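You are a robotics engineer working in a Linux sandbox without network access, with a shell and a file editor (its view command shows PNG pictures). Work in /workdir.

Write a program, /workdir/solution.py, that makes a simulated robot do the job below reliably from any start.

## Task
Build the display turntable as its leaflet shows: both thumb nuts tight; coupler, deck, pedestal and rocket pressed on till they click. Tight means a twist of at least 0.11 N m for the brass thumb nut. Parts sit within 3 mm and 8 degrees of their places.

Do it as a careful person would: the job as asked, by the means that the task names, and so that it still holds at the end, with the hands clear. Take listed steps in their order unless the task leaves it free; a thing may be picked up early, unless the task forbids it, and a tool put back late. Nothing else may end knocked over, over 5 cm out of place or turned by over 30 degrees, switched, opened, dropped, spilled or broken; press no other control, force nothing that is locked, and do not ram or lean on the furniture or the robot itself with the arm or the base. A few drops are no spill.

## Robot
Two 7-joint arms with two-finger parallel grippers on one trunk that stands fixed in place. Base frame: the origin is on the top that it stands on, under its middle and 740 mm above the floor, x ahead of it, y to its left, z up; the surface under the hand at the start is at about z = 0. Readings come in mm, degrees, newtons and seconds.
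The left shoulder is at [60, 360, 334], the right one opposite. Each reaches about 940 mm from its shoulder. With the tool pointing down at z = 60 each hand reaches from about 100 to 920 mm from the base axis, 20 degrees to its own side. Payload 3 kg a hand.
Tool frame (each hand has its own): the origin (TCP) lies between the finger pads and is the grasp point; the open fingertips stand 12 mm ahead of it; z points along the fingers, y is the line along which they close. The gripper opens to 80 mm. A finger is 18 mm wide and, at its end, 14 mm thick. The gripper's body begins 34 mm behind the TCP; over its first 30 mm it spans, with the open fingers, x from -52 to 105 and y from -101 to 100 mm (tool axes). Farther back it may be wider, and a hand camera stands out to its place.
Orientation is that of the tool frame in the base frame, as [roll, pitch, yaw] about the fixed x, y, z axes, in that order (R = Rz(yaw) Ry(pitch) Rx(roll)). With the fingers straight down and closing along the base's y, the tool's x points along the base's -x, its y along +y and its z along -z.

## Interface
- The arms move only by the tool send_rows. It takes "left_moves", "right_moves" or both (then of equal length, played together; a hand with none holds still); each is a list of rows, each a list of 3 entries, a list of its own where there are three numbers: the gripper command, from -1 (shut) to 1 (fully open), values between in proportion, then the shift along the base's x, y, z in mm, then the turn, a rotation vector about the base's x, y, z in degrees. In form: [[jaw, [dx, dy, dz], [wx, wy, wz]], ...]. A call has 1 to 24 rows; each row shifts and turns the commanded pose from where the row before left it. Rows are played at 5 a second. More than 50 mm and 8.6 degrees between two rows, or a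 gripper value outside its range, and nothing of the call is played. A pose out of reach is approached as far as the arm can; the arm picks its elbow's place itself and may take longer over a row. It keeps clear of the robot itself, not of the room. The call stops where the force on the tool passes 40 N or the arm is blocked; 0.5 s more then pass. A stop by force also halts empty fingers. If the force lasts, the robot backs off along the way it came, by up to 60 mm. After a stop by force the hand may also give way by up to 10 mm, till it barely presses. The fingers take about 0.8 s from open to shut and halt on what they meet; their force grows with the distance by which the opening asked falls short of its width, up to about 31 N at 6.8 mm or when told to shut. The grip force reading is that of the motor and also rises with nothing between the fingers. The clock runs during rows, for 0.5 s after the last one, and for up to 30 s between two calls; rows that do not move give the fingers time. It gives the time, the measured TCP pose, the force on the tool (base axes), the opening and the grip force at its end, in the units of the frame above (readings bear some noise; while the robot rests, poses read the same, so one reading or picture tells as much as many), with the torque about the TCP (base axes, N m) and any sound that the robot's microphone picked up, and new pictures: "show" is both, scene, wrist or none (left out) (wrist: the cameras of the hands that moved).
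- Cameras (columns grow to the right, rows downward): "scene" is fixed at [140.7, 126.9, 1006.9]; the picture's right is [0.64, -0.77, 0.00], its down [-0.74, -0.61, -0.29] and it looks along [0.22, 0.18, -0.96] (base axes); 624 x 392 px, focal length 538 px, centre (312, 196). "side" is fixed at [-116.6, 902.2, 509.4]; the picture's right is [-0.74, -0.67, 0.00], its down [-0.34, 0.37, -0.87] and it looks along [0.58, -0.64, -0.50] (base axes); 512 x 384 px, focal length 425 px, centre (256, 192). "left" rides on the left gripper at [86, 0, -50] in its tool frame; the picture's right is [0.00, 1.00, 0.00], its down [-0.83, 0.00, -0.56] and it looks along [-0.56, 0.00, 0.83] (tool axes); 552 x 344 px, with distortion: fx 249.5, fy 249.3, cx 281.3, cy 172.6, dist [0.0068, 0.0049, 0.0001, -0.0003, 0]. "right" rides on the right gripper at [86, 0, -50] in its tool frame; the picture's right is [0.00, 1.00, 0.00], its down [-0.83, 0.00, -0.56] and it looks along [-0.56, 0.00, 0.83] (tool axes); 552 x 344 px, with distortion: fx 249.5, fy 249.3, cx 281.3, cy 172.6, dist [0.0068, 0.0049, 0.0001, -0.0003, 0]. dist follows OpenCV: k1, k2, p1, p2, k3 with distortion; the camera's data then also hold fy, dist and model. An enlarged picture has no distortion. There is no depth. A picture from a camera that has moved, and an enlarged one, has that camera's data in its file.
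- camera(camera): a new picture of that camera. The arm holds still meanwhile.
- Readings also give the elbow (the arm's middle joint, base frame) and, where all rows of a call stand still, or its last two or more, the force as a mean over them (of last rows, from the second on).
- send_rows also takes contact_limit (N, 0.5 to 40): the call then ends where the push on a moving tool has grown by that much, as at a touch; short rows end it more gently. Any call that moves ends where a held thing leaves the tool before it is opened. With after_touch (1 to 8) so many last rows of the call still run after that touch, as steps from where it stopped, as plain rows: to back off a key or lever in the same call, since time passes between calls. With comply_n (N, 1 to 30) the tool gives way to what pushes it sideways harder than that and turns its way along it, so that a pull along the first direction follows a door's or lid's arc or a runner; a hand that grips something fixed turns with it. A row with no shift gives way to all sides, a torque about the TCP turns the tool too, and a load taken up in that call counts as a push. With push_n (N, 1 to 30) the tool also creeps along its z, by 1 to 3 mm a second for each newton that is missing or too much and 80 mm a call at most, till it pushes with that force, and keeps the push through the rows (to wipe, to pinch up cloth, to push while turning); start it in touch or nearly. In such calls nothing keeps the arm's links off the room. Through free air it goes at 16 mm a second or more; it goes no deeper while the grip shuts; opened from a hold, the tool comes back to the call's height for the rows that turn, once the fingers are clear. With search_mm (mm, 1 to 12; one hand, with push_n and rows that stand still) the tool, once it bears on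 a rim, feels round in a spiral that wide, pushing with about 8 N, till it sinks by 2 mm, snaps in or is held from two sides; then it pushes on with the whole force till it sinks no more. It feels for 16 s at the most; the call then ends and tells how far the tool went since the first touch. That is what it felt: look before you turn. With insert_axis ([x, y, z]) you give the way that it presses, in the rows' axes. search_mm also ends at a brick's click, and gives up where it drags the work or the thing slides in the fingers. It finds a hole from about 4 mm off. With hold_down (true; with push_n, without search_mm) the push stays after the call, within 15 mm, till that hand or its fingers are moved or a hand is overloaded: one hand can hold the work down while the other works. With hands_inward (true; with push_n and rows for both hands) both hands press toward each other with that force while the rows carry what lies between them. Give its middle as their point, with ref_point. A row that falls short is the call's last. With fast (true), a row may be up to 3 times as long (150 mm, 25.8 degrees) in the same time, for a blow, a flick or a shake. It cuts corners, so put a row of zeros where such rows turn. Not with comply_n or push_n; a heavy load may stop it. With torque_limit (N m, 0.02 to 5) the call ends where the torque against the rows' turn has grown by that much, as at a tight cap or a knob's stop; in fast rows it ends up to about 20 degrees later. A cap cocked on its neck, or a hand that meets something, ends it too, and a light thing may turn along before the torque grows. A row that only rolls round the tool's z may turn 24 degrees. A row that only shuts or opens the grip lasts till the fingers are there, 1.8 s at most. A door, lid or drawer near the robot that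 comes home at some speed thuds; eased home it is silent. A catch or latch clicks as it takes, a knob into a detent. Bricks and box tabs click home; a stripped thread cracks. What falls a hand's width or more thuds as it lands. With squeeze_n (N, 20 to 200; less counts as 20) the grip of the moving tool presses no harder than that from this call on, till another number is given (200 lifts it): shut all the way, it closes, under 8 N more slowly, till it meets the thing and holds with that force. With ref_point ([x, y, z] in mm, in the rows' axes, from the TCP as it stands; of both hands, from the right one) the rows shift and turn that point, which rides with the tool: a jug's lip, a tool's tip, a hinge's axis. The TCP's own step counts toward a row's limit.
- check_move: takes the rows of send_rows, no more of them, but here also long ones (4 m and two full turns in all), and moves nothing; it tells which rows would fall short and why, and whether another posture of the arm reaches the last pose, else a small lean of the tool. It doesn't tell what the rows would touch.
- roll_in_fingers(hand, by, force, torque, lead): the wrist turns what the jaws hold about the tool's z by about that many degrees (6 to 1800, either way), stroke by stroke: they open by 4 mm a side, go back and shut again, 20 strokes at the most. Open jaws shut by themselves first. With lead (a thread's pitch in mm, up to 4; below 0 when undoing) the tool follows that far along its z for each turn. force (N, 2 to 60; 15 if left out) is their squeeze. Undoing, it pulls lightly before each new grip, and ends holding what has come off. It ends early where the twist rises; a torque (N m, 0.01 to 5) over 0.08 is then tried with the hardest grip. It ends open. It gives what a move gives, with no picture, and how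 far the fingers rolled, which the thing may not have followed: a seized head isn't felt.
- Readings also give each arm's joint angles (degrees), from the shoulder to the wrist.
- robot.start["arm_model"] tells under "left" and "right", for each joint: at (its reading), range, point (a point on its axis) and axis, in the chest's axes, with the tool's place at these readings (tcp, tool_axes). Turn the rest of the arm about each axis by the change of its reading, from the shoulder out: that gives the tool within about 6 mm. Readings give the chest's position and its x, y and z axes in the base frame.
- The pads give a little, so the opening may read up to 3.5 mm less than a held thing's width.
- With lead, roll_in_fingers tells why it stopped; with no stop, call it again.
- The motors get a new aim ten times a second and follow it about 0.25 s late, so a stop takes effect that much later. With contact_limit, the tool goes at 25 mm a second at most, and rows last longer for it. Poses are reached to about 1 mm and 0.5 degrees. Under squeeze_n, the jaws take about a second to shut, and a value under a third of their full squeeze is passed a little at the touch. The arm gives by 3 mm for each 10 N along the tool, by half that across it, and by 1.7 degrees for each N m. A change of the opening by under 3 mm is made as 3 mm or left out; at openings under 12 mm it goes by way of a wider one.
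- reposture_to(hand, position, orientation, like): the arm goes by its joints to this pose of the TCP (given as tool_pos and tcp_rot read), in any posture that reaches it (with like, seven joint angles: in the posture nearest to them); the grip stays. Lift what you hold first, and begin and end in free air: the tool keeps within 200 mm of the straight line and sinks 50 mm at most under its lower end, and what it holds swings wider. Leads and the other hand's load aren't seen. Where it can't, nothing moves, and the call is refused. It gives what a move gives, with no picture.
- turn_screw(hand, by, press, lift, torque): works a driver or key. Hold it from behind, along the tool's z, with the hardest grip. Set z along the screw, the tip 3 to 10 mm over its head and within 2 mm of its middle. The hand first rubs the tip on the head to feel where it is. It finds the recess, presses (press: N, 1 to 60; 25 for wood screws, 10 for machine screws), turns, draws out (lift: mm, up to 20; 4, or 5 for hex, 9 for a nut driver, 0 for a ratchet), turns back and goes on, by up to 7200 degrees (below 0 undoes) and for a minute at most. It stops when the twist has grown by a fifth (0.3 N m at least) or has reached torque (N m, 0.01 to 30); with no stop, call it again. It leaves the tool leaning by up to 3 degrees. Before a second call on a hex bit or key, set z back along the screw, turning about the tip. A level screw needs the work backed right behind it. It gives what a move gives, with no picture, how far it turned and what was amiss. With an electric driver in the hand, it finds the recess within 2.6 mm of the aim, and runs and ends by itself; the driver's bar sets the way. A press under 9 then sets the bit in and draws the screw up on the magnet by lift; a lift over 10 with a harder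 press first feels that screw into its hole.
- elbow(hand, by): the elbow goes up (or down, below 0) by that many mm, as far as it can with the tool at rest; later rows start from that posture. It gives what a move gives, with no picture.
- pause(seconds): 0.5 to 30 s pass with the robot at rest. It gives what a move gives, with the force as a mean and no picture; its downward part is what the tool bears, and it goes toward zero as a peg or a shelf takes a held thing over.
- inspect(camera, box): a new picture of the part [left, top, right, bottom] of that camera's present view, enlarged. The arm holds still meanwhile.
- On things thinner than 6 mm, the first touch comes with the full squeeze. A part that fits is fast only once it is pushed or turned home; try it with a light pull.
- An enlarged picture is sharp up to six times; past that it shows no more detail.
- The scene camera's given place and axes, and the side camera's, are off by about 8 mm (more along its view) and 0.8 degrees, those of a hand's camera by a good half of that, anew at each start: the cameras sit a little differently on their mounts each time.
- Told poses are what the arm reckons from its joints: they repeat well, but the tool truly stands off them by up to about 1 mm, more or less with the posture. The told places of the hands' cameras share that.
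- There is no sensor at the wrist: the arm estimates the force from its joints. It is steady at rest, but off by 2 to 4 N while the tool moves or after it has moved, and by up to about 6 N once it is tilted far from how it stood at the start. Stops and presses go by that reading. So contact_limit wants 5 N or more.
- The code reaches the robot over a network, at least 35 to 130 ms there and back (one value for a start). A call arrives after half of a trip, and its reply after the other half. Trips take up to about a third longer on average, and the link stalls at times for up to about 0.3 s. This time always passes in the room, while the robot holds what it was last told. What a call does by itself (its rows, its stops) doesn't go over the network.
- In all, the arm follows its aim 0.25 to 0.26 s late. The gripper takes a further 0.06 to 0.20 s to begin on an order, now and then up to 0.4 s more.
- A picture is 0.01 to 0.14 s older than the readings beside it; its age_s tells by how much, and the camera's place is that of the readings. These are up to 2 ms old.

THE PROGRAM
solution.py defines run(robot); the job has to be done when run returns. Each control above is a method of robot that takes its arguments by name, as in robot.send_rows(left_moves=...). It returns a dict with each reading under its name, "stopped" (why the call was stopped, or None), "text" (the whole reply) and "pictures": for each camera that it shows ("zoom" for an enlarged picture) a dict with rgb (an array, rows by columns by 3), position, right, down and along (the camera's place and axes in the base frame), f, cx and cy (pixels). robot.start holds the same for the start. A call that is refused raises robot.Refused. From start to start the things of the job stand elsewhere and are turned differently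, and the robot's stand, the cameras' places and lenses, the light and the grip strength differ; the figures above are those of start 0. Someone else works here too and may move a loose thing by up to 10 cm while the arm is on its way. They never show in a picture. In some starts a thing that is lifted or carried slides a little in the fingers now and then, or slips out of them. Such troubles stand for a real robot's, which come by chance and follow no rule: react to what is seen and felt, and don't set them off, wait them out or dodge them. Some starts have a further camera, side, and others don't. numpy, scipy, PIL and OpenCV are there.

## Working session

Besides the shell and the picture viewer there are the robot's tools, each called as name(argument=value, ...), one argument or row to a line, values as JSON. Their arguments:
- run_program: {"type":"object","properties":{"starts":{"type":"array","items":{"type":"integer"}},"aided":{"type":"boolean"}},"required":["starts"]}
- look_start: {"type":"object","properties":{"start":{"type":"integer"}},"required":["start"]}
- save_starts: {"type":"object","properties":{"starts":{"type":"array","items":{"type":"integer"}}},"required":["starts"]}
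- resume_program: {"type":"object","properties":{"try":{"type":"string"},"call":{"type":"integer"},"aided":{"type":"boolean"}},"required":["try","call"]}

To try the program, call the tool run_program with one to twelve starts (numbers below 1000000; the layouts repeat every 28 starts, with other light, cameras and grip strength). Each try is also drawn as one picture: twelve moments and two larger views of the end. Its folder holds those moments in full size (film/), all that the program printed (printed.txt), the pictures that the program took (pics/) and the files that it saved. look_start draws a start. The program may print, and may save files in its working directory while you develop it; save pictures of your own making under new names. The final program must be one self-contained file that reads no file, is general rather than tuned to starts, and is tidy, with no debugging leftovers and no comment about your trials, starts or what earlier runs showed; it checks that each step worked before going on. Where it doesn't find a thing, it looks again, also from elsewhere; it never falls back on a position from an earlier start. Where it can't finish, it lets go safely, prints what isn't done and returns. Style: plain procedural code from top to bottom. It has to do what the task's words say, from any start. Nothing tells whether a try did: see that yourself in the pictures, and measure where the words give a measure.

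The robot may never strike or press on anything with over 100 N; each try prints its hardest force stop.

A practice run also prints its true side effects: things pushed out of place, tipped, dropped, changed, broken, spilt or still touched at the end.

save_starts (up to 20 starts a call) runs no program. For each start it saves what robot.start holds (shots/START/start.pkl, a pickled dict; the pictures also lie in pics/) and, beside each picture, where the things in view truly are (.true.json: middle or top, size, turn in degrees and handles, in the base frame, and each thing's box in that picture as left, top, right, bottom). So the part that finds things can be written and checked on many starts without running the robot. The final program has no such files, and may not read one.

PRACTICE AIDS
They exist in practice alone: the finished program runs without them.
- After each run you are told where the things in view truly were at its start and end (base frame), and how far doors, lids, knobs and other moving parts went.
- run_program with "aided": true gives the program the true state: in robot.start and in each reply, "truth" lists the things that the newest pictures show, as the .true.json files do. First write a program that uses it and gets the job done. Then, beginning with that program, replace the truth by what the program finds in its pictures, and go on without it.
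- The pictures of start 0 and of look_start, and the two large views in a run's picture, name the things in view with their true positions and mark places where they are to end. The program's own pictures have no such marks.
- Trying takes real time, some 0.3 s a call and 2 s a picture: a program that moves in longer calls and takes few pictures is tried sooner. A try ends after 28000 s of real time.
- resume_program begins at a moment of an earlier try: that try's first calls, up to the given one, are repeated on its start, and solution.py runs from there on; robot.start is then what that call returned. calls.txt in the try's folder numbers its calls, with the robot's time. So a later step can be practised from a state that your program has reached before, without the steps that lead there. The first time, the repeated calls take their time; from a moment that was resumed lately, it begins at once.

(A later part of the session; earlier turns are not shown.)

```bash
cd /workdir && cat src/g_planning.py src/h_motion.py src/y_debug.py build.sh
```

```text
# ---------------------------------------------------------------- choosing grasps and places

PAD, GAP = 3.5, 10
RISE = (0, 10, 20, 32, 45, 58, HOVER)


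def joints_now(cell):
    return np.array(cell.now["left_joint angles"], float)


def surroundings(cell, without=None):
    """Everything that stands on the top, as points, and thinned out for the arm's coarser checks."""
    points = np.vstack([-999 * UP] + [moved(thing.pose, thing.shape.skin) for thing in cell.things if thing is not without])
    return SimpleNamespace(points=points, tree=cKDTree(np.unique((points / 14).round(), axis=0) * 14), known={})


def approach(cell, around, pose, width):
    """How to bring the hand down on this pose, with the fingers round this width: its cost and the posture to start from."""
    key = (pose * [20, 20, 20, 2] + 0.001).round().astype(int).tobytes(), width
    if key not in around.known:
        cost, joints, room = np.inf, None, hand_room(around.points, pose, width + GAP, RISE)
        if room > 1.5:
            cost, joints = column(pose, around.tree, joints_now(cell))
            failures = sum(distance < 12 and angle < 12 for distance, angle in (apart(pose, other) for other in cell.failed))
            cost += max(0, 12 - room) + 4 * max(0, 4 - room) + 80 * failures
        around.known[key] = SimpleNamespace(cost=cost, joints=joints, pose=pose)
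    return around.known[key]


def cheapest(options):
    return min((option for option in options if option and option.cost < np.inf), key=lambda option: option.cost, default=None)


def slant_of(hold):
    """How far the fingers lean from the axis of a part that they hold; `hold` is the part's pose in the tool frame."""
    return 180 - lean_of(hold)


def grasp_groups(thing):
    """The ways to take the thing, the most natural first: (cost, grip, hold, tool poses that differ only in yaw)."""
    lean, axis, groups = lean_of(thing.pose), thing.pose[:3, 2], []
    for number, place in enumerate(KINDS[thing.name].grips):
        if place.closing:
            ways = [[thing.pose[:3, :3] @ place.closing]]
        elif abs(axis[2]) > 0.99:
            ways = [[(thing.pose @ spin(turn))[:3, 1] for turn in range(0, 360, 15)]]
        else:
            ways = [[np.cross(UP, axis)], [np.cross(axis, UP)]]
        for each, (rank, height), lift, pitch in product(ways, enumerate(place.heights), (0, 2, 4) if 45 < lean < 135 else (0,), range(-45, 61, 5)):
            if abs(unit(each[0])[2]) < 0.15:
                cost = abs(pitch) + 4 * rank + 2 * lift + (0 if place.mounts else 5) + number
                groups.append((cost, place, moved(thing.pose, (*place.at, height)) + lift * UP, pitch, each))
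    own = moved(thing.pose, thing.shape.skin)
    for cost, place, middle, pitch, ways in sorted(groups, key=lambda group: group[0]):
        poses = [pointing_down(middle, np.degrees(np.arctan2(-x, y)), pitch) @ frame((0, 0, -PAD)) for x, y, _ in ways]
        hold = inv(poses[0]) @ thing.pose
        # The pads' grooves would twist a round part that leans only a little from them.
        grooved = not place.closing and 3 < min(slant_of(hold), 180 - slant_of(hold)) < 28
        if not grooved and lowest_of_hand(poses[0]) > 1.8:
            poses = [pose for pose in poses if hand_room(own, pose, place.width + 2.5) > 0.6]
            if poses:
                yield cost, place, hold, poses


def plan_mount(cell, around, name, seat, hold, width):
    """How to bring a part that is held so onto its seat, turned in whichever way suits the arm."""
    options = []
    for turn in np.arange(0, 360, 360 / (KINDS[name].symmetry or 24)):
        way = approach(cell, around, cell.plinth.pose @ seat @ spin(turn) @ inv(hold), width - 3)
        options.append(SimpleNamespace(**vars(way), seat=seat @ spin(turn)))
    return cheapest(options)


def plan_direct(cell, thing, seat):
    """The best grasp from which the thing can go straight onto its seat."""
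    around, known, best = surroundings(cell, thing), KINDS[thing.name], None
    for cost, place, hold, poses in grasp_groups(thing):
        if best and 2 * cost + 25 > best.cost:
            break
        for pose in poses if place.mounts and slant_of(hold) <= known.most_slant else ():
            way = approach(cell, around, pose, place.width)
            onward = way.cost < np.inf and plan_mount(cell, around, thing.name, seat, inv(pose) @ thing.pose, place.width)
            best = cheapest([best, onward and SimpleNamespace(
                cost=2 * cost + way.cost + onward.cost, joints=way.joints, pose=pose, grip=place, slant=slant_of(hold), direct=True)])
    return best


def set_down_pose(thing, hold):
    """A tool pose over the origin that stands the held thing on the top, or else lays it on its side, and the lean that is left."""
    upright, lean = np.degrees(np.arctan2(hold[0, 2], -hold[2, 2])), lean_of(thing.pose)
    for rest in [lean] if thing.name == "rocket" else [0, 90] if lean > 60 else [0]:
        ideal = upright - np.copysign(rest, upright)
        for left in np.arange(0, 21 if thing.name != "rocket" else 5, 2.5):
            pitch = ideal - np.copysign(left, ideal)
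            pose = pointing_down((0, 0, 0), 0, pitch)
            corners = moved(pose @ hold, thing.shape.corners)
            middle = moved(pose @ hold, thing.shape.middle)
            pose = frame((-middle[0], -middle[1], -corners[:, 2].min())) @ pose
            if -45 < pitch < 62 and lowest_of_hand(pose) > 2:
                return SimpleNamespace(pose=pose, rest=rest, left=left, radius=norm((corners - middle)[:, :2], axis=1).max())
    return None


def free_spots(cell, around, near, radius):
    """Places on the bare top, well within the arm's reach, with room for a thing of this radius."""
    taken = cv2.medianBlur(cell.wood, 5) < 0.4
    rows, columns = np.int32(np.round((around.points[:, :2] - GROUND[0, 0, :2]) / CELL)).T
    taken[np.clip(rows, 0, taken.shape[0] - 1), np.clip(columns, 0, taken.shape[1] - 1)] = True
    room = cv2.distanceTransform(np.uint8(~taken), cv2.DIST_L2, 5) * CELL - radius
    reach = norm(GROUND[..., :2] - SHOULDER[:2], axis=2)
    cost = 0.06 * norm(GROUND - near, axis=2) - np.minimum(room, 50) + 0.5 * np.maximum(0, 320 - reach)
    cost[(room < 10) | (reach < 220) | (reach > 660) | (GROUND[..., 0] < 130)] = np.inf
    for _ in range(8):
        if cost.min() < np.inf:
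            spot = GROUND.reshape(-1, 3)[cost.argmin()]
            cost[norm(GROUND - spot, axis=2) < 45] = np.inf
            yield spot


def plan_set_down(cell, thing, hold, width, seat):
    """Where and how to put the held thing down so that it can be taken again for its seat."""
    around, stand, options = surroundings(cell, thing), set_down_pose(thing, hold), []
    for spot in free_spots(cell, around, middle_of(thing), stand.radius) if stand else ():
        ways = [approach(cell, around, frame(spot, (0, 0, yaw)) @ stand.pose, width) for yaw in range(0, 360, 20)]
        for way in sorted((way for way in ways if way.cost < np.inf), key=lambda way: way.cost)[:3 if KINDS[thing.name].symmetry else 1]:
            pose = way.pose @ hold
            if stand.rest < 45:
                pose = settled(thing.shape, frame(pose[:3, 3], (0, 0, np.degrees(np.arctan2(pose[1, 0], pose[0, 0])))), 0)
            saved, thing.pose = thing.pose, pose
            options.append(SimpleNamespace(**vars(way), result=pose, radius=stand.radius, onward=plan_direct(cell, thing, seat)))
            thing.pose = saved
            if options[-1].onward or stand.rest == 90:
                return options[-1]
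    return options[0] if options else None


def plan_grasp(cell, thing, seat):
    """The grasp to take next: one for the seat if there is a good one, else one for putting the thing down anew."""
    direct = plan_direct(cell, thing, seat)
    if direct and direct.slant <= KINDS[thing.name].easy_slant:
        return direct
    around, best = surroundings(cell, thing), None
    for cost, place, hold, poses in grasp_groups(thing):
        if best and cost + 10 > best.cost:
            break
        stand = set_down_pose(thing, hold)
        if stand:
            cost += 2 * stand.left + 2 * stand.rest * (thing.name != "rocket")
            for way in (approach(cell, around, pose, place.width) for pose in poses):
                best = cheapest([best, SimpleNamespace(cost=cost + way.cost, joints=way.joints, pose=way.pose, grip=place, direct=False)])
    if best and direct:
        down = plan_set_down(cell, thing, inv(best.pose) @ thing.pose, best.grip.width, seat)
        return best if down and down.onward and down.onward.slant < direct.slant - 8 else direct
    return best or direct


def plan_strokes(cell, nut):
    """The widest sweep of the wrist over the nut at this pose, and the way down to where each stroke starts."""
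    around = surroundings(cell)
    at = nut[:3, 3] + (KINDS["nut"].grips[0].heights[0] + PAD) * UP
    yaws = np.arange(0, 360, 12)
    rooms = np.array([hand_room(around.points, pointing_down(at + (NUT_TIGHT - nut[2, 3]) * UP, yaw), 27) for yaw in yaws])
    best = None
    for sweep, (k, yaw) in product((120, 96, 72, 48, 24), enumerate(yaws)):
        room, pose, cost = rooms[np.arange(k - sweep // 12, k + 1)].min(), pointing_down(at, yaw), 6000 / sweep
        if room > 1.5 and not (best and cost + 10 > best.cost):
            way, joints = column(pose, around.tree, joints_now(cell), range(24, sweep + 1, 24))
            best = cheapest([best, SimpleNamespace(cost=cost + way + 8 * max(0, 5 - room), joints=joints, pose=pose, sweep=sweep, room=room)])
    return best


# ---------------------------------------------------------------- moving

STILL = (0, 0, 0)
WIDE_OPEN = 80
PARKING_PLACE = (400, -500, 425)


def call(cell, control, **arguments):
    """Use one of the robot's controls, keep what it reads and hears, and notice a part that has got away."""
    try:
        reply = getattr(cell.robot, control)(**arguments)
    except cell.robot.Refused as refusal:
        raise RuntimeError(f"{control} was refused: {refusal}") from refusal
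    cell.now.update(reply)
    cell.heard += reply["text"].partition("heard:")[2].partition("\n")[0]
    cell.at_rest = control in ("pause", "inspect")
    log_call(cell, control, arguments, reply)  #dbg
    if cell.held and ("left the tool" in reply["text"] or cell.now["left_opening"] < cell.held.grip.width - 4.5):
        name, cell.held, cell.stale = cell.held.name, None, True
        raise RuntimeError(f"the {name} has slipped out of the fingers")
    return reply


def tool_now(cell, hand="left"):
    turn = Rotation.from_euler("xyz", cell.now[hand + "_tcp_rot"], degrees=True)
    return frame(cell.now[hand + "_tool_pos"], turn.as_rotvec(degrees=True))


def row(opening, shift=STILL, turn=STILL):
    return [float(np.clip(opening / 40 - 1, -1, 1)), [float(v) for v in shift], [float(v) for v in turn]]


def play(cell, rows, **options):
    """Play these rows with the left hand; tells whether it was not stopped."""
    return not any(call(cell, "send_rows", left_moves=rows[k:k + 24], **options)["stopped"] for k in range(0, len(rows), 24))


def set_jaws(cell, opening):
    if abs(opening - cell.opening) > 1:
        cell.opening = opening
        play(cell, [row(opening)])


def move(cell, pose, step=30, touch=None):
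    """Go straight to the pose; with `touch`, stop at a push of so many newtons. Tells whether the hand got there."""
    shift, turn = pose[:3, 3] - cell.aim[:3, 3], turn_of(pose @ inv(cell.aim))
    count = int(max(norm(shift) / step, norm(turn) / 7)) + 1
    played = play(cell, [row(cell.opening, shift / count, turn / count)] * count, **({"contact_limit": touch} if touch else {}))
    distance, angle = apart(tool_now(cell), pose)
    arrived = played and distance < 3 and angle < 2.5
    cell.aim = pose if arrived else tool_now(cell)
    log("   off aim", vec(tool_now(cell) @ inv(frame(pose[:3, 3]) @ frame(turn=turn_of(pose))))[3:], tool_now(cell)[:3, 3] - pose[:3, 3], arrived)  #dbg
    return arrived


def push(cell, force, **options):
    """Bear straight down with this force."""
    play(cell, [row(cell.opening)] * 4, push_n=force, insert_axis=[0, 0, -1], **options)
    cell.aim = tool_now(cell)


def load_points(cell):
    """A few points of what the hand holds, in the tool frame."""
    if not cell.held:
        return np.zeros((0, 3))
    corners = cell.held.shape.corners
    return moved(cell.held.hold, corners[::max(1, len(corners) // 24)])


def travel(cell, goal):
    """Take the arm through free air to this posture."""
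    for joints in route(joints_now(cell), goal, surroundings(cell).tree, load_points(cell)):
        pose = links(joints[None])[3][0]
        orientation = Rotation.from_matrix(pose[:3, :3]).as_euler("xyz", degrees=True)
        call(cell, "reposture_to", hand="left", position=pose[:3, 3].tolist(), orientation=orientation.tolist(), like=joints.tolist())
        distance, angle = apart(tool_now(cell), pose)
        cell.aim = pose if distance < 3 else tool_now(cell)
        if distance > 20 or angle > 10:
            raise RuntimeError("the arm has stopped short")


def hover_over(cell, way):
    cell.goal = way.pose
    travel(cell, way.joints)
    if not move(cell, raised(way.pose, HOVER)):
        raise RuntimeError("the hand can't get over its goal")


def rise(cell, least=0):
    """Go straight up, by at least so much, and to the height for travelling."""
    height = max(least, TRAVEL_HEIGHT - cell.aim[2, 3])
    if height > 3:
        move(cell, raised(cell.aim, height), step=20)


def park_right_hand(cell):
    """Take the right hand, which is not needed, up and out of the way."""
    shift = PARKING_PLACE - tool_now(cell, "right")[:3, 3] - 90 * UP
    count = int(norm(shift) / 40) + 1
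    call(cell, "send_rows", right_moves=[row(WIDE_OPEN, 30 * UP)] * 3)
    call(cell, "send_rows", right_moves=[row(WIDE_OPEN, shift / count)] * count)


import time as _time, pickle as _pickle, os as _os
np.set_printoptions(precision=2, suppress=True, linewidth=250)
_D = SimpleNamespace(log=None, n=0, truth=[], calls=0, t0=_time.time())
def vec(T): return np.r_[T[:3, 3], turn_of(T)]
def log(*a):
    if _D.log is None: _D.log = open('log.txt', 'w')
    print(*a, file=_D.log, flush=True)
def log_call(cell, control, arguments, reply):
    _D.calls += 1
    if reply.get('truth') and reply.get('pictures'): _D.truth = reply['truth']; _D.all = getattr(_D, 'all', {}); _D.all.update({(t['name'], tuple(t['centre'])): t for t in reply['truth']})
    if control in ('pause', 'inspect'): return
    n = cell.now; opts = {k: v for k, v in arguments.items() if k in ('contact_limit', 'push_n', 'search_mm', 'by')}
    extra = '; '.join(l[:110] for l in reply['text'].split('\n') if not l.startswith(('left_', 'right_', 'chest', 'time', 'left j', 'right j')))
    like = f" dq {np.abs(np.array(arguments['like']) - n['left_joint angles']).max():.0f} dp {np.array(n['left_tool_pos']) - arguments['position']}" if 'like' in arguments else ''
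    log(f"  #{_D.calls} t{n['time']} r{_time.time() - _D.t0:.0f} {control[:4]}{len(arguments.get('left_moves', ''))}{opts or ''} {n['left_tool_pos']} {n['left_tcp_rot']} F{n['left_ft_force']} w{n['left_opening']} g{n['left_grip_force']}{like} {extra}")
def true_of(cell, thing):
    m = middle_of(thing); c = [(norm(m[:2] - t['centre'][:2]), k) for k, t in enumerate(_D.truth) if t['name'].endswith(thing.name)]
    if not c: return 'T?'
    t = _D.truth[min(c)[1]]
    return f"T{t['centre']} y{t.get('yaw')} t{t.get('tilt')} d{min(c)[0]:.1f}"
def log_thing(what, cell, thing):
    if what == 'kept': return
    log(what, thing.name, middle_of(thing), f"lean {lean_of(thing.pose):.0f} yaw {np.degrees(np.arctan2(thing.pose[1, 1], thing.pose[0, 1])) - 90:.0f} sure {thing.sureness:.2f}", true_of(cell, thing) if what[:4] != 'plan' else '')
def log_missing(cell):
    log('stock', sorted(f"{t.name}:{t.sureness:.2f}" for t in cell.things))
def shot(name, view, items, screens=()):
    _D.n += 1
    im = np.uint8(np.clip(view.image, 0, 255))[:, :, ::-1].copy()
    for m, T in items:
        for a in outline(view, m, T, screens)[1]: im[int(a[1] + 0.5), int(a[0] + 0.5)] = (255, 0, 255)
    cv2.imwrite(f'dbg_{_D.calls:04d}_{name}.jpg', im, [cv2.IMWRITE_JPEG_QUALITY, 88])
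    if name in ('hold', 'seen', 'close', 'sharpen'):
        _pickle.dump(dict(view={k: v for k, v in vars(view).items() if k in ('tool', 'camera', 'f', 'centre', 'size')}, poses=[T for _, T in items], call=_D.calls), open(f'dbg_{_D.calls:04d}_{name}.pkl', 'wb'))
#!/bin/bash
# ./build.sh -> solution.py with logging; ./build.sh final -> the tidy one
if [ "$1" = final ]; then cat src/[a-x]_*.py | grep -v '#dbg$' > solution.py; else cat src/[a-y]_*.py > solution.py; fi
python -m py_compile solution.py && wc -l solution.py
```

```bash
cd /workdir && cat src/i_looking.py
```

```text
# ---------------------------------------------------------------- looking with the left hand's camera

# Where the camera stands to look over the whole top; each search goes on to the next list.
STATIONS = [[(370, y, 470) for y in (660, 420, 180, -60)], [(440, y, 430) for y in (-120, 90, 300, 510, 720)],
            [(330, y, 520) for y in (760, 530, 280, 40)]]
SURVEY_BOXES = [(138, 0, 414, 184), (138, 160, 414, 344)]
FINGER_BOX, FINGER_OPENING = (120, 170, 440, 344), 50


def take_view(cell, box=None):
    """A picture from the hand at rest: of this part of what its camera sees, or of all."""
    if not cell.at_rest:
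        call(cell, "pause", seconds=0.5)
    box = [int(side) for side in ((0, 0, *cell.lens.size) if box is None else box)]
    picture, tool = call(cell, "inspect", camera="left", box=box)["pictures"]["zoom"], tool_now(cell)
    screens = [(finger_shape(cell.now["left_opening"]), tool)] + ([(cell.held.shape, tool @ cell.held.hold)] if cell.held else [])
    return SimpleNamespace(
        tool=tool, camera=tool @ cell.mount, f=picture["f"], centre=np.array([picture["cx"], picture["cy"]]) - 0.5, screens=screens,
        size=np.array(picture["rgb"].shape[1::-1]), image=cv2.GaussianBlur(np.float32(picture["rgb"]), (0, 0), 0.8) * cell.gains)


def close_view(cell, point, radius):
    """An enlarged picture of what lies within this radius of the point."""
    lens, seen = cell.lens, moved(inv(tool_now(cell) @ cell.mount), point)
    depth = max(seen[2], 40)
    half = lens.size / 2 * np.clip(2 * radius * lens.f / depth / lens.size[1], 1 / 6, 1)
    middle = np.clip(seen[:2] / depth * lens.f + lens.centre, half, lens.size - half)
    return take_view(cell, np.r_[middle - half, middle + half])


def point_camera(cell, target, distance, pitch=10, yaw=0):
    """Bring the camera this far from the target, with the hand as near to this yaw as the arm allows."""
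    tree, options = surroundings(cell).tree, []
    for turn, farther in product((0, 30, -30, 60, -60, 90, -90), (0, 60)):
        pose = pointing_down(STILL, yaw + turn, pitch)
        pose[:3, 3] = target - moved(pose @ cell.mount, (distance + farther) * UP)
        cost, joints = column(pose, tree, joints_now(cell), least=0)
        if cost < np.inf and arm_room(joints[None], tree, load_points(cell))[0] > -3:
            options.append(SimpleNamespace(cost=cost + abs(turn) + farther, joints=joints))
    if not options:
        raise RuntimeError("the camera can't be brought to where it would see")
    travel(cell, cheapest(options).joints)


def go_to_station(cell, station):
    point_camera(cell, station * (1 - UP), station[2], pitch=34)


def survey(cell):
    """Pictures of the whole top, from other places than the last time."""
    views, cell.surveys = [], cell.surveys + 1
    for station in STATIONS[(cell.surveys - 1) % len(STATIONS)]:
        go_to_station(cell, station)
        if not cell.held:
            set_jaws(cell, WIDE_OPEN)
        views += [take_view(cell, box) for box in SURVEY_BOXES]
    for view in views:
        read_colours(view)
    return views


def finger_marks(opening):
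    """The lines on the fingers that face the camera: each tip, and both borders of the light side."""
    lines = [((3, 10.8), (8.5, 10.8)), ((9.55, 7), (9.55, -5)), ((14.35, 6), (14.35, -4))]
    marks = [(np.array([(8.75, side * (opening / 2 + y), z) for y, z in line]), np.array([1.0, 0, 0])) for line in lines for side in (1, -1)]
    return make_shape([(None, box((0, 1), (0, 1), (-101, -100)))], marks, 0.4)


def find_fingers(view, opening):
    """How far the dark fingertips stand, in the view, from where the camera's mount puts them."""
    dark_then_light = ([((y, 9.9), (y, 11.9)) for y in np.linspace(3, 8.5, 6)] + [((8.8, z), (10.3, z)) for z in np.linspace(-5, 7, 6)]
                       + [((6, z), (13, z)) for z in (-4, 1, 6)])
    steps, brightness, score = np.arange(-14, 14.1, 0.5), np.log(view.image.mean(2) + 6), 0
    shifts = box(steps, steps, steps)
    for pair, side in product(dark_then_light, (1, -1)):
        pixels = [project(view, moved(view.tool, shifts + (8.75, side * (opening / 2 + y), z))) for y, z in pair]
        dark, light = (brightness[tuple(np.int32(np.clip(each + 0.5, 0, view.size - 1)).T[::-1])] for each in pixels)
        score = score + np.clip(light - dark, -0.6, 0.6)
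    return shifts[score.argmax()]


def calibrate_on_fingers(cell, view, shift=STILL):
    """Correct the camera's mount so that the fingers are seen where they are; gives how well they match."""
    view.camera, view.screens = view.tool @ cell.mount, []
    pose, share = fit([view], finger_marks(cell.now["left_opening"]), view.tool @ frame(shift), np.array([1.5, 1.5, 1.5, 0, 0, 0.7]), 1.2,
                      view.tool[:3, :3], STILL)
    log("fingers", vec(inv(view.tool) @ pose), share); shot("fingers", view, [(finger_marks(cell.now["left_opening"]), pose)])  #dbg
    if share > 0.4:
        cell.mount = inv(pose) @ view.camera
    return share


def prepare_camera(cell):
    """Set the camera's colours by the wooden top, and its place on the hand by the fingers."""
    for station in (STATIONS[0][2], STATIONS[0][1], STATIONS[1][2]):
        go_to_station(cell, station)
        set_jaws(cell, FINGER_OPENING)
        cell.gains = cell.gains * white_balance([take_view(cell)])
        view = take_view(cell, FINGER_BOX)
        if calibrate_on_fingers(cell, view, find_fingers(view, cell.now["left_opening"])) > 0.4:
            return
    raise RuntimeError("the hand's camera doesn't show the fingers")


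def level_camera(cell):
    """Turn the camera's mount till the plinth, seen from close by, lies level."""
    view = close_view(cell, moved(cell.plinth.pose, TOP * UP), 110)
    set_jaws(cell, FINGER_OPENING)
    fingers = take_view(cell, FINGER_BOX)
    for _ in range(2):
        view.camera = view.tool @ cell.mount
        pose, share = fit([view], cell.plinth.shape, cell.plinth.pose, np.array([6, 6, 3, 1, 1, 2]), 6)
        eye, tilt = view.camera[:3, 3], np.degrees(np.cross(pose[:3, 2], UP))
        log("level", vec(pose), share)  #dbg
        if share < 0.5 or norm(tilt) > 2:
            raise RuntimeError("the plinth doesn't show clearly")
        levelling = frame(eye, tilt) @ frame(-eye)
        cell.mount, cell.plinth.pose = inv(view.tool) @ levelling @ view.camera, levelling @ pose
        calibrate_on_fingers(cell, fingers)


def find_plinth(cell, views):
    """Find the plinth in the survey, then look closely for its exact pose and for which way round it stands."""
    plinth = cell.plinth
    for found in detect(views, {"plinth": plinth.shape})[:2]:
        plinth.pose = found.pose
        point_camera(cell, moved(plinth.pose, TOP * UP), 270)
        view = take_view(cell)
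        plinth.pose = fit([view], plinth.shape, plinth.pose, np.array([6, 6, 3, 0, 0, 3]), 10)[0]
        view = close_view(cell, moved(plinth.pose, TOP * UP), 110)
        fits = [fit([view], plinth.shape, plinth.pose @ spin(turn), np.array([2, 2, 2, 0.5, 0.5, 1]), 3) for turn in (0, 90, 180, 270)]
        pose, share = max(fits, key=lambda entry: entry[1])
        plinth.pose = frame(turn=np.degrees(np.cross(pose[:3, 2], UP))) @ pose
        plinth.pose[:3, 3] = pose[:3, 3]
        log("plinth", vec(plinth.pose), [round(s, 2) for _, s in fits], true_of(cell, plinth)); shot("plinth", view, [(plinth.shape, pose)])  #dbg
        if share > 0.45:
            return
    raise RuntimeError("the plinth is not to be seen")


def track_plinth(cell):
    """Bring the plinth's pose up to date from where the hand is; tells whether it was seen about where it had been."""
    plinth, view = cell.plinth, take_view(cell)
    pose, share = fit([view], plinth.shape, plinth.pose, np.array([4, 4, 0.7, 0, 0, 3]), 6)
    log("track", vec(pose), round(share, 2), true_of(cell, plinth)); shot("track", view, [(plinth.shape, pose)])  #dbg
    if share > 0.4:
        plinth.pose = pose
    return share > 0.4


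def refresh(cell, views):
    """Bring what is known of the loose things up to date with these views."""
    for thing in [thing for thing in cell.things if thing.name not in ("plinth", "leaflet")]:
        showing = [view for view in views if in_sight(view, thing, cell.things)]
        if showing:
            seen = judged(showing, thing)
            thing.pose, thing.sureness = seen.pose, seen.sureness
            log_thing("lost" if seen.sureness < 0.2 else "kept", cell, thing)  #dbg
    cell.things = [thing for thing in cell.things if thing.sureness > 0.2]
    wanted = [step.name for step in cell.steps if not step.turns]
    for names in ({"rack"} | {"deck"} & set(wanted), set(wanted) - {"deck"}):
        for thing in detect(views, {name: SHAPES[name] for name in sorted(names)}, cell.things):
            if thing.sureness > 0.35 or sum(other.name == thing.name for other in cell.things) < wanted.count(thing.name):
                cell.things.append(thing)
                log_thing("new", cell, thing)  #dbg


def take_stock(cell, views):
    """Work out from a survey where everything stands, and where the top is bare."""
    for view in views:
        view.camera = view.tool @ cell.mount
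    cell.things = [cell.plinth] + (find_leaflets(views, cell.plinth.pose[0, 3] + 90) or [t for t in cell.things if t.name == "leaflet"])
    log("leaflets", [vec(t.pose) for t in cell.things[1:]])  #dbg
    refresh(cell, views)
    cell.wood, cell.stale = np.float32(bare_wood(views, GROUND)), False
    log_missing(cell)  #dbg


def look_over(cell):
    views = survey(cell)
    find_plinth(cell, views)
    if not cell.level:
        level_camera(cell)
        cell.level = True
    take_stock(cell, views)


def look_around(cell):
    """Open the fingers, if there is room, and see what lies under the hand."""
    if not cell.held and hand_room(surroundings(cell).points, cell.aim, WIDE_OPEN) > 4:
        set_jaws(cell, WIDE_OPEN)
    view = take_view(cell)
    read_colours(view)
    refresh(cell, [view])
    shot("around", view, [(t.shape, t.pose) for t in cell.things])  #dbg


def measure_hold(cell):
    """See how the part really sits in the fingers; tells whether it was seen there."""
    part = cell.held
    view = close_view(cell, moved(tool_now(cell) @ part.hold, part.shape.middle), 1.2 * part.shape.radius)
    view.screens, pads = view.screens[:1], moved(inv(part.hold), PAD * UP)
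    loose, grooved = np.array([2, 0.3, 2, 0.7, 4, 1.5]), np.array([0.4, 0.3, 2, 0.4, 0.7, 3 if KINDS[part.name].symmetry else 0])

    def fitted(slide, spread):
        return fit([view], part.shape, view.tool @ slide @ part.hold, spread, 2.5, view.tool[:3, :3], pads)

    pose, share = fitted(np.eye(4), loose if part.grip.closing or slant_of(part.hold) > 5 else grooved)
    if share < 0.55:
        slides = [frame((x, 0, z + PAD), (0, turn, 0)) @ frame(-PAD * UP) for x, z, turn in product((0, 4, -4), (0, 4, 8, -3), (0, 12, -12))]
        other, best = max((fitted(slide, loose) for slide in slides), key=lambda entry: entry[1])
        pose, share = (other, best) if best > share + 0.08 else (pose, share)
    log("hold", part.name, vec(inv(view.tool) @ pose @ inv(part.hold)), round(share, 2)); shot("hold", view, [(part.shape, pose)])  #dbg
    if share > 0.3:
        part.hold = inv(view.tool) @ pose
    return share > 0.3


def sharpen_on(cell, seat, radius):
    """Shift the plinth's pose till what lies round this seat matches exactly."""
    plinth = cell.plinth
    view = close_view(cell, moved(plinth.pose @ seat, STILL), radius)
    pose, share = fit([view], plinth.shape, plinth.pose, np.array([0.7, 0.7, 0, 0, 0, 0]), 1.5)
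    log("sharpen", (pose - plinth.pose)[:3, 3], round(share, 2)); shot("sharpen", view, [(plinth.shape, pose), *view.screens[1:]])  #dbg
    if share > 0.4:
        plinth.pose = pose


def seen_on_seat(cell, name, seat, heights):
    """The pose of a part on or above its seat, or None if it isn't to be seen there from any side."""
    shape, plinth = SHAPES[name], cell.plinth
    for yaw in (None, 0, 90, -90):
        if yaw is not None:
            rise(cell)
            point_camera(cell, moved(plinth.pose @ seat, shape.middle), 220, yaw=yaw)
        if track_plinth(cell):
            view = close_view(cell, moved(plinth.pose @ seat, shape.middle + np.mean(heights) * UP), 1.2 * shape.radius + 0.5 * max(heights))
            spread = np.array([0.4, 0.4, 2, 0, 0, 4 if KINDS[name].symmetry else 0])
            under = joined([(SHAPES["plinth"], np.eye(4))] + [(SHAPES[other], at) for other, at in cell.built if apart(at, seat)[0] > 1 or other != name])
            fits = [fit([view], shape, raised(plinth.pose @ seat, height), spread, 2, screens=[(under, plinth.pose)]) for height in heights]
            pose, share = max(fits, key=lambda entry: entry[1])
            log("seen", name, vec(inv(plinth.pose @ seat) @ pose), [round(s, 2) for _, s in fits], true_of(cell, thing_at(name, pose))); shot("seen", view, [(shape, pose)], [(under, plinth.pose)])  #dbg
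            if share > 0.4:
                return pose
    return None
```

```bash
cd /workdir && cat src/j_handling.py; cat e16.py; cat t17.py; cat t15.py; cat dev.py
```

```text
# ---------------------------------------------------------------- handling the parts

def choose(cell, step):
    """A loose part for this step and the grasp for it; the top is searched again if none is known."""
    for _ in range(len(STATIONS)):
        if cell.stale:
            look_over(cell)
        for thing in sorted((thing for thing in cell.things if thing.name == step.name), key=lambda thing: -thing.sureness):
            grasp = plan_grasp(cell, thing, step.seat)
            log_thing(f"plan {grasp and (round(grasp.cost), grasp.direct, vec(grasp.pose), grasp.joints.round())}", cell, thing)  #dbg
            if grasp:
                return thing, grasp
        cell.stale = True
    raise RuntimeError(f"no {step.name} is to be seen where the hand could take it")


def still_there(cell, thing, grasp):
    """Look at the thing from above. Gives the tool pose for the grasp, or None if the thing or its neighbours have moved."""
    hold = inv(grasp.pose) @ thing.pose
    look_around(cell)
    view = close_view(cell, middle_of(thing), 1.2 * thing.shape.radius + 8)
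    read_colours(view)
    seen = judged([view], thing)
    thing.pose, thing.sureness = seen.pose, seen.sureness
    log_thing("close", cell, thing); shot("close", view, [(thing.shape, thing.pose)])  #dbg
    cell.things = [other for other in cell.things if other is not thing] + [thing] * (thing.sureness > 0.3)
    pose = thing.pose @ inv(hold)
    distance, angle = apart(pose, grasp.pose)
    room = hand_room(surroundings(cell, thing).points, pose, grasp.grip.width + GAP, RISE)
    return pose if thing.sureness > 0.3 and distance < 12 and angle < 15 and room > 0.8 else None


def pick_up(cell, step):
    """Take a part for this step; tells whether it is held so that it can go straight onto its seat."""
    for _ in range(5):
        thing, grasp = choose(cell, step)
        hover_over(cell, grasp)
        pose = still_there(cell, thing, grasp)
        if pose is not None:
            break
        rise(cell)
    else:
        raise RuntimeError(f"the {step.name} is never where it was seen")
    set_jaws(cell, grasp.grip.width + GAP)
    if not (move(cell, raised(pose, 45)) and move(cell, pose, step=5, touch=9)) and apart(tool_now(cell), pose)[0] > 2.5:
        raise RuntimeError(f"something is in the way of the fingers at the {step.name}")
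    set_jaws(cell, 0)
    if not -3.6 < cell.now["left_opening"] - grasp.grip.width < 1.5:
        set_jaws(cell, grasp.grip.width + GAP)
        raise RuntimeError(f"the fingers have not closed on the {step.name} as they should")
    cell.things = [other for other in cell.things if other is not thing]
    cell.held = SimpleNamespace(**vars(thing), grip=grasp.grip, hold=inv(pose) @ thing.pose)
    move(cell, raised(cell.aim, 12), step=5)
    rise(cell, HOVER - 12)
    return grasp.direct


def let_go(cell):
    """Open the fingers and draw the hand up off the part."""
    width, cell.held = cell.held.grip.width, None
    set_jaws(cell, width + GAP - 3)
    move(cell, raised(cell.aim, 20), step=7)
    move(cell, raised(cell.aim, HOVER - 20))


def set_down(cell, step):
    """Put the held part on a bare spot of the top."""
    part = cell.held
    for _ in range(4):
        measure_hold(cell)
        way = plan_set_down(cell, part, part.hold, part.grip.width, step.seat)
        if not way:
            break
        log("set down", vec(way.pose), way.joints.round(), bool(way.onward))  #dbg
        hover_over(cell, way)
        look_around(cell)
        points = surroundings(cell).points
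        nearest = norm(points[:, :2] - moved(way.result, part.shape.middle)[:2], axis=1).min()
        if nearest > way.radius + 3 and hand_room(points, way.pose, part.grip.width + GAP, RISE) > 0.8:
            move(cell, raised(way.pose, 15))
            move(cell, raised(way.pose, -3), step=2, touch=6)
            let_go(cell)
            cell.things.append(thing_at(part.name, way.result))
            look_around(cell)
            return rise(cell)
        rise(cell)
    raise RuntimeError(f"there is no place to put the {part.name} down")


def hover_over_seat(cell, step):
    """Bring the held part over its seat, wherever the plinth now stands; gives the seat, turned as suits the arm."""
    part = cell.held
    for _ in range(3):
        way = plan_mount(cell, surroundings(cell), part.name, step.seat, part.hold, part.grip.width)
        if not way:
            break
        log("mount", vec(way.pose), way.joints.round(), round(way.cost))  #dbg
        hover_over(cell, way)
        if not measure_hold(cell) or slant_of(part.hold) > KINDS[part.name].most_slant + 6:
            break
        if not track_plinth(cell):
            rise(cell)
            look_over(cell)
        else:
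            pose = cell.plinth.pose @ way.seat @ inv(part.hold)
            distance, angle = apart(pose, way.pose)
            if distance < 15 and angle < 10 and hand_room(surroundings(cell).points, pose, part.grip.width + GAP - 3, RISE) > 0.5:
                return way.seat
            rise(cell)
    raise RuntimeError(f"the {part.name} can't be brought to its seat as it is held")


def press_on(cell, seat):
    """Lower the held part onto its seat and push it home."""
    part, known = cell.held, KINDS[cell.held.name]

    def above(height):
        return raised(cell.plinth.pose @ seat @ inv(part.hold), height)

    def gap():
        return tool_now(cell)[2, 3] - above(0)[2, 3]

    for _ in range(3):
        move(cell, above(known.depth + 22))
        move(cell, above(known.depth + 7), step=5, touch=9)
        measure_hold(cell)
        track_plinth(cell)
        sharpen_on(cell, raised(seat, known.depth), max(24, part.shape.radius))
        move(cell, above(known.depth + 2.5), step=5)
        cell.heard = ""
        move(cell, above(-1.5), step=2, touch=7)
        log("gap", round(gap(), 1), "of", known.depth)  #dbg
        if gap() > known.depth - 2:
            push(cell, 8, search_mm=3)
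            log("gap after search", round(gap(), 1))  #dbg
        for force in (8, 14, 22, 30, 30) if known.clicks else (8, 14):
            if gap() < known.depth - 2 and not ("snap" in cell.heard if known.clicks else gap() < 1.2):
                push(cell, force)
                log("gap at", force, round(gap(), 1), cell.heard)  #dbg
        if gap() < known.depth - 2:
            return
    raise RuntimeError(f"the {part.name} doesn't go onto its seat")


def rebuild_model(cell):
    cell.plinth.shape = joined([(SHAPES["plinth"], np.eye(4))] + [(SHAPES[name], seat) for name, seat in cell.built])


def install(cell, step):
    """Fetch a part, take it anew if need be, put it on its seat, and see that it sits there."""
    known = KINDS[step.name]
    for _ in range(4):
        if pick_up(cell, step):
            break
        set_down(cell, step)
    else:
        raise RuntimeError(f"there is no grasp that brings the {step.name} to its seat")
    seat = hover_over_seat(cell, step)
    press_on(cell, seat)
    clicked = "snap" in cell.heard
    let_go(cell)
    if hand_room(surroundings(cell).points, cell.aim, WIDE_OPEN) > 4:
        set_jaws(cell, WIDE_OPEN)
    cell.built.append((step.name, seat))
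    rebuild_model(cell)
    pose = seen_on_seat(cell, step.name, seat, np.arange(0, known.depth + 3, 3))
    if pose is None or apart(pose, cell.plinth.pose @ seat)[0] > 2.2 or known.clicks and not clicked:
        cell.built.pop()
        rebuild_model(cell)
        cell.stale = pose is None
        cell.things += [] if pose is None else [thing_at(step.name, pose, 2)]
        raise RuntimeError(f"the {step.name} is not home on its seat")
    rise(cell)


def nut_height(cell, seat):
    """How far the nut on this stud still stands above the motor's ear."""
    pose = seen_on_seat(cell, "nut", seat, (-4.5, -2.5, 0))
    if pose is None:
        raise RuntimeError("the nut is not to be seen on its stud")
    return pose[2, 3] - cell.plinth.pose[2, 3] - NUT_TIGHT


def tighten(cell, step):
    """Spin the nut down its stud, then turn it till the wrist feels it tight."""
    number = next(k for k, (name, seat) in enumerate(cell.built) if name == "nut" and norm((seat - step.seat)[:2, 3]) < 1)
    seat = cell.built[number][1]
    way = plan_strokes(cell, cell.plinth.pose @ seat)
    if not way:
        raise RuntimeError("the fingers have no room to turn the nut")
    log("strokes", way.sweep, vec(way.pose), way.joints.round(), way.room)  #dbg
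    hold = inv(way.pose) @ cell.plinth.pose @ seat
    hover_over(cell, way)
    set_jaws(cell, WIDE_OPEN)
    height = nut_height(cell, seat)
    if apart(cell.aim, raised(way.pose, HOVER))[0] > 1:
        hover_over(cell, way)
    sharpen_on(cell, seat, 24)
    seat = raised(seat, NUT_TIGHT - seat[2, 3])
    start = cell.plinth.pose @ seat @ inv(hold)
    set_jaws(cell, NUT_OPENING)
    if not (move(cell, raised(start, 30)) and move(cell, raised(start, height), step=4, touch=9)):
        raise RuntimeError("something is in the way of the fingers at the nut")
    count, sink = way.sweep // 24, THREAD_PITCH * way.sweep / 360
    stroke = [row(0), *[row(0, turn=-24 * UP)] * count, row(NUT_OPENING), *[row(NUT_OPENING, -sink / count * UP, 24 * UP)] * count]
    strokes = max(0, int((height - 0.9) / sink))
    if not play(cell, stroke * strokes):
        cell.aim = tool_now(cell)
        raise RuntimeError("the hand was stopped while it spun the nut")
    height, stops = height - strokes * sink, 0
    for _ in range(int(1500 / way.sweep)):
        reply = call(cell, "roll_in_fingers", hand="left", by=min(way.sweep, 110), force=60, torque=NUT_TORQUE, lead=THREAD_PITCH)
        cell.aim, height = tool_now(cell), max(0, height - sink)
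        stops = stops + 1 if "twist" in (reply["stopped"] or "") else 0
        if stops == 2:
            break
        move(cell, raised(start, height))
    move(cell, raised(cell.aim, 20), step=7)
    move(cell, raised(start, HOVER))
    set_jaws(cell, WIDE_OPEN)
    height = nut_height(cell, seat)
    cell.built[number] = "nut", raised(seat, max(0, height) * (height > 1))
    rebuild_model(cell)
    if stops < 2 or height > 1.2:
        raise RuntimeError("the nut has not come tight")
    rise(cell)


def recover(cell, step):
    """Get the hand free and empty after something has gone wrong."""
    if not cell.held:
        set_jaws(cell, max(cell.opening, cell.now["left_opening"] + GAP - 3) if cell.opening == 0 else cell.opening)
    move(cell, raised(cell.aim, 10), step=4)
    rise(cell)
    if cell.held:
        set_down(cell, step)


def run(robot):
    lens = robot.start["pictures"]["left"]
    camera = frame(lens["position"], Rotation.from_matrix(np.c_[lens["right"], lens["down"], lens["along"]]).as_rotvec(degrees=True))
    plinth = thing_at("plinth", frame((0, 0, -999)))
    cell = SimpleNamespace(
        robot=robot, now=dict(robot.start), heard="", at_rest=True, opening=WIDE_OPEN, held=None, goal=np.eye(4), failed=[],
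        lens=SimpleNamespace(f=lens["f"], centre=np.array([lens["cx"], lens["cy"]]), size=np.array(lens["rgb"].shape[1::-1])),
        gains=np.ones(3, np.float32), level=False, surveys=0, stale=True, plinth=plinth, things=[plinth], built=[], steps=list(STEPS))
    cell.aim, cell.mount = tool_now(cell), inv(tool_now(cell)) @ camera
    park_right_hand(cell)
    prepare_camera(cell)
    troubled = False
    while cell.steps and len(cell.failed) < 8:
        step = cell.steps[0]
        log("=====", step.name, step.turns, cell.now["time"])  #dbg
        try:
            if troubled:
                recover(cell, step)
            (tighten if step.turns else install)(cell, step)
            cell.steps, cell.failed, troubled = cell.steps[1:], [], False
        except RuntimeError as trouble:
            print(f"Trouble: {trouble}.")
            log("TROUBLE", trouble)  #dbg
            cell.failed, troubled = cell.failed + [cell.goal], True
    print("Not done: " + ", ".join(step.name for step in cell.steps) if cell.steps else "The turntable is built.")

def setup(robot):
    lens = robot.start["pictures"]["left"]
    camera = frame(lens["position"], Rotation.from_matrix(np.c_[lens["right"], lens["down"], lens["along"]]).as_rotvec(degrees=True))
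    plinth = thing_at("plinth", frame((0, 0, -999)))
    cell = SimpleNamespace(
        robot=robot, now=dict(robot.start), heard="", at_rest=True, opening=WIDE_OPEN, held=None, goal=np.eye(4), failed=[],
        lens=SimpleNamespace(f=lens["f"], centre=np.array([lens["cx"], lens["cy"]]), size=np.array(lens["rgb"].shape[1::-1])),
        gains=np.ones(3, np.float32), level=False, surveys=0, stale=True, plinth=plinth, things=[plinth], built=[], steps=list(STEPS))
    cell.aim, cell.mount = tool_now(cell), inv(tool_now(cell)) @ camera
    park_right_hand(cell); prepare_camera(cell); look_over(cell); return cell
def repo(cell,joints,D):
    pose = links(joints[None])[3][0]; q0=joints_now(cell); t0=_time.time()
    o = Rotation.from_matrix(pose[:3, :3]).as_euler("xyz", degrees=True)
    try: call(cell, "reposture_to", hand="left", position=pose[:3, 3].tolist(), orientation=o.tolist(), like=joints.tolist()); ok=True; cell.aim=pose
    except RuntimeError as e: ok=False; log('REF',q0,joints,e)
    D.append(('repo',q0,joints,ok,joints_now(cell),_time.time()-t0)); return ok
def run(robot):
    cell=setup(robot); rng=np.random.default_rng(int(cell.mount[0,3]*1000)%100000); D=[]; set_jaws(cell,30); tree=surroundings(cell).tree; t0=_time.time()
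    while _time.time()-t0<420:
        r=rng.uniform(150,420); a=rng.uniform(-85,75); z=rng.choice([120,175]); pitch=rng.choice([0,0,0,0,-15,30,50,-55]); yaw=rng.uniform(-180,180)
        pose=pointing_down((60+r*np.cos(np.radians(a)),360+r*np.sin(np.radians(a)),z),yaw,pitch)
        Q=postures(pose)
        if not len(Q): continue
        Q=Q[(abs(Q[:,2])<100)&(arm_room(Q,tree,np.zeros((0,3)))>-2)]
        if not len(Q): continue
        goal=Q[rng.integers(len(Q))] if rng.random()<0.6 else Q[np.argmin(abs(Q[:,2]))]
        try: stops=route(joints_now(cell),goal,tree,np.zeros((0,3)))
        except RuntimeError: log('noroute'); continue
        done=True
        for q in stops:
            if repo(cell,q,D): continue
            q0=joints_now(cell); n=int(abs(q-q0).max()/20)+2
            done=all(repo(cell,q0+(q-q0)*k/n,D) for k in range(1,n+1))
            log('SMALL',done)
            if not done: break
        if done and z>150 and rng.random()<0.5:
            q0=joints_now(cell); top=cell.aim; f=q0[None]
            for h in (25,50,75): f,_=follow(f,raised(top,-h))
            if arm_room(f,tree,np.zeros((0,3)))[0]>-2:
                ok=move(cell,raised(top,-75)); q1=joints_now(cell); ok2=move(cell,top); D.append(('rows',q0,f[0],ok,q1,ok2,joints_now(cell)))
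        _pickle.dump(D,open('D.pkl','wb'))
from dev import *
globals().update(load(*'abcdefg'))
np.set_printoptions(precision=0)
tot=0;ref=0
for r in sorted(glob.glob('runs/034_*')):
    D=pickle.load(open(r+'/D.pkl','rb'))
    R=[d for d in D if d[0]=='repo']; tot+=len(R); ref+=sum(not d[3] for d in R)
    print(r,len(R),sum(not d[3] for d in R), 'SMALL', open(r+'/log.txt').read().count('SMALL True'), open(r+'/log.txt').read().count('SMALL False'),'noroute',open(r+'/log.txt').read().count('noroute'))
    for d in R:
        if not d[3]:
            P=links(between(d[1],d[2]))[3][:,:3,3]
            print('  ',d[1],d[2],P[0],P[-1],'minz',P[:,2].min().round())
import json,os
from dev import *
globals().update(load(*'abcdefg'))
def layout(s):
    th={}
    for f in sorted(glob.glob(f'shots/{s}/pics/*.true.json')):
        for t in json.load(open(f))['things']: th[(t['name'],tuple(t['centre']))]=t
    out=[]
    for t in th.values():
        k=t['name'].split()[-1]
        if k not in SHAPES: continue
        if k=='leaflet': T=frame((*t['centre'][:2],0),(0,0,t['yaw']))
        else:
            T=frame(t['centre'],(0,0,t['yaw']))@frame(turn=(0,t['tilt'],0))@spin(45 if t['tilt']==95 else 0)@frame(-np.array([11 if k=='motor' else 0,0,t['size'][2]/2]))
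            T=settled(SHAPES[k],T,7.8 if k=='spacer' and t['centre'][2]>15 else 0)
        out.append(thing_at(k,T))
    P=[t for t in out if t.name=='plinth'][0]
    if not any(t.name=='leaflet' for t in out): out.append(thing_at('leaflet',frame({1:(630,427,0),9:(582,393,0)}.get(s,(634,round((P.pose[1,3]-20)/50)*50+20,0)),(0,0,-90))))
    return out,P
def pitch(T): return np.degrees(np.arctan2(T[2,0],-T[2,2]))
if __name__=='__main__':
  for s in map(int,sys.argv[1:]):
    things,P=layout(s); L=[t for t in things if t.name=='leaflet'][0]; t0=time.time()
    wood=np.float32((GROUND[...,1]<L.pose[1,3]+315)&(GROUND[...,0]<L.pose[0,3]-96)&(GROUND[...,1]>L.pose[1,3]-380)&(GROUND[...,0]>60))
    cell=SimpleNamespace(things=things,plinth=P,wood=wood,failed=[],now={'left_joint angles':[0,0,0,120,0,60,0]}); out=[]
    for name,seat in STEPS:
        c=[t for t in things if t.name==name]
        if not c: out.append(name[:3]+':absent'); continue
        th=c[0]; msg=name[:3]
        for k in range(3):
            g=plan_grasp(cell,th,seat)
            if not g: msg+=f':NOGRASP@{th.pose[0,3]:.0f},{th.pose[1,3]:.0f}'; break
            hold=inv(g.pose)@th.pose; msg+=f":{g.cost:.0f}"+(f"p{pitch(g.pose):.0f}" if abs(pitch(g.pose))>1 else '')+('f' if abs(g.joints[4])>90 else '')
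            if g.direct:
                m=plan_mount(cell,surroundings(cell,th),name,seat,hold,g.grip.width); seat=m.seat; msg+=('>f' if abs(m.joints[4])>90 else '')+(f">p{pitch(m.pose):.0f}" if abs(pitch(m.pose))>1 else ''); break
            d=plan_set_down(cell,th,hold,g.grip.width,seat)
            if not d: msg+=':NOSPOT'; break
            msg+=f"(S p{pitch(d.pose):.0f} l{lean_of(d.pose@hold):.0f})"; th.pose=d.result
        th.pose=P.pose@seat
        if name=='nut':
            w=plan_strokes(cell,th); msg+=f"[{w.sweep} r{w.room:.0f} c{w.cost:.0f}]" if w else '[NOSWEEP]'; seat=raised(seat,NUT_TIGHT-NUT_LOOSE)
        things.remove(th); P.shape=joined([(P.shape,np.eye(4)),(th.shape,seat)]); out.append(msg)
    print(s,f"{time.time()-t0:.0f}s",*out,flush=True)
import pickle,glob,time,sys
def load(*names):
    g={}
    exec('\n'.join(open(f).read() for f in sorted(glob.glob('src/*.py')) if f[4] in names),g); return g
globals().update(load(*'abc'))
np.set_printoptions(precision=2,suppress=True,linewidth=200)
def vec(T): return np.r_[T[:3,3],turn_of(T)]
def camT(p):
    T=np.eye(4); T[:3,:3]=Rotation.from_matrix(np.array([p['right'],p['down'],p['along']]).T).as_matrix(); T[:3,3]=p['position']; return T
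def readT(r,h):
    T=np.eye(4); T[:3,:3]=Rotation.from_euler('xyz',r[h+'_tcp_rot'],degrees=True).as_matrix(); T[:3,3]=r[h+'_tool_pos']; return T
def mkview(p,fix=np.eye(4)):
    return SimpleNamespace(told=camT(p),camera=camT(p)@fix,f=p['f'],centre=np.array([p['cx'],p['cy']])-0.5,rgb=p['rgb'],size=np.array(p['rgb'].shape[1::-1]),image=cv2.GaussianBlur(p['rgb'].astype(np.float32),(0,0),0.8),screens=[])
def draw(view,items,scale=2,screens=()):
    im=cv2.resize(np.uint8(view.image)[:,:,::-1],None,fx=scale,fy=scale,interpolation=cv2.INTER_CUBIC)
    for m,T in items:
        for a in (outline(view,m,T,screens)[1]+0.5)*scale-0.5: cv2.circle(im,(int(a[0]*16),int(a[1]*16)),8,(255,0,255),-1,cv2.LINE_AA,4)
    return im
RUNS=sorted(glob.glob('runs/03[12]_*'))
```

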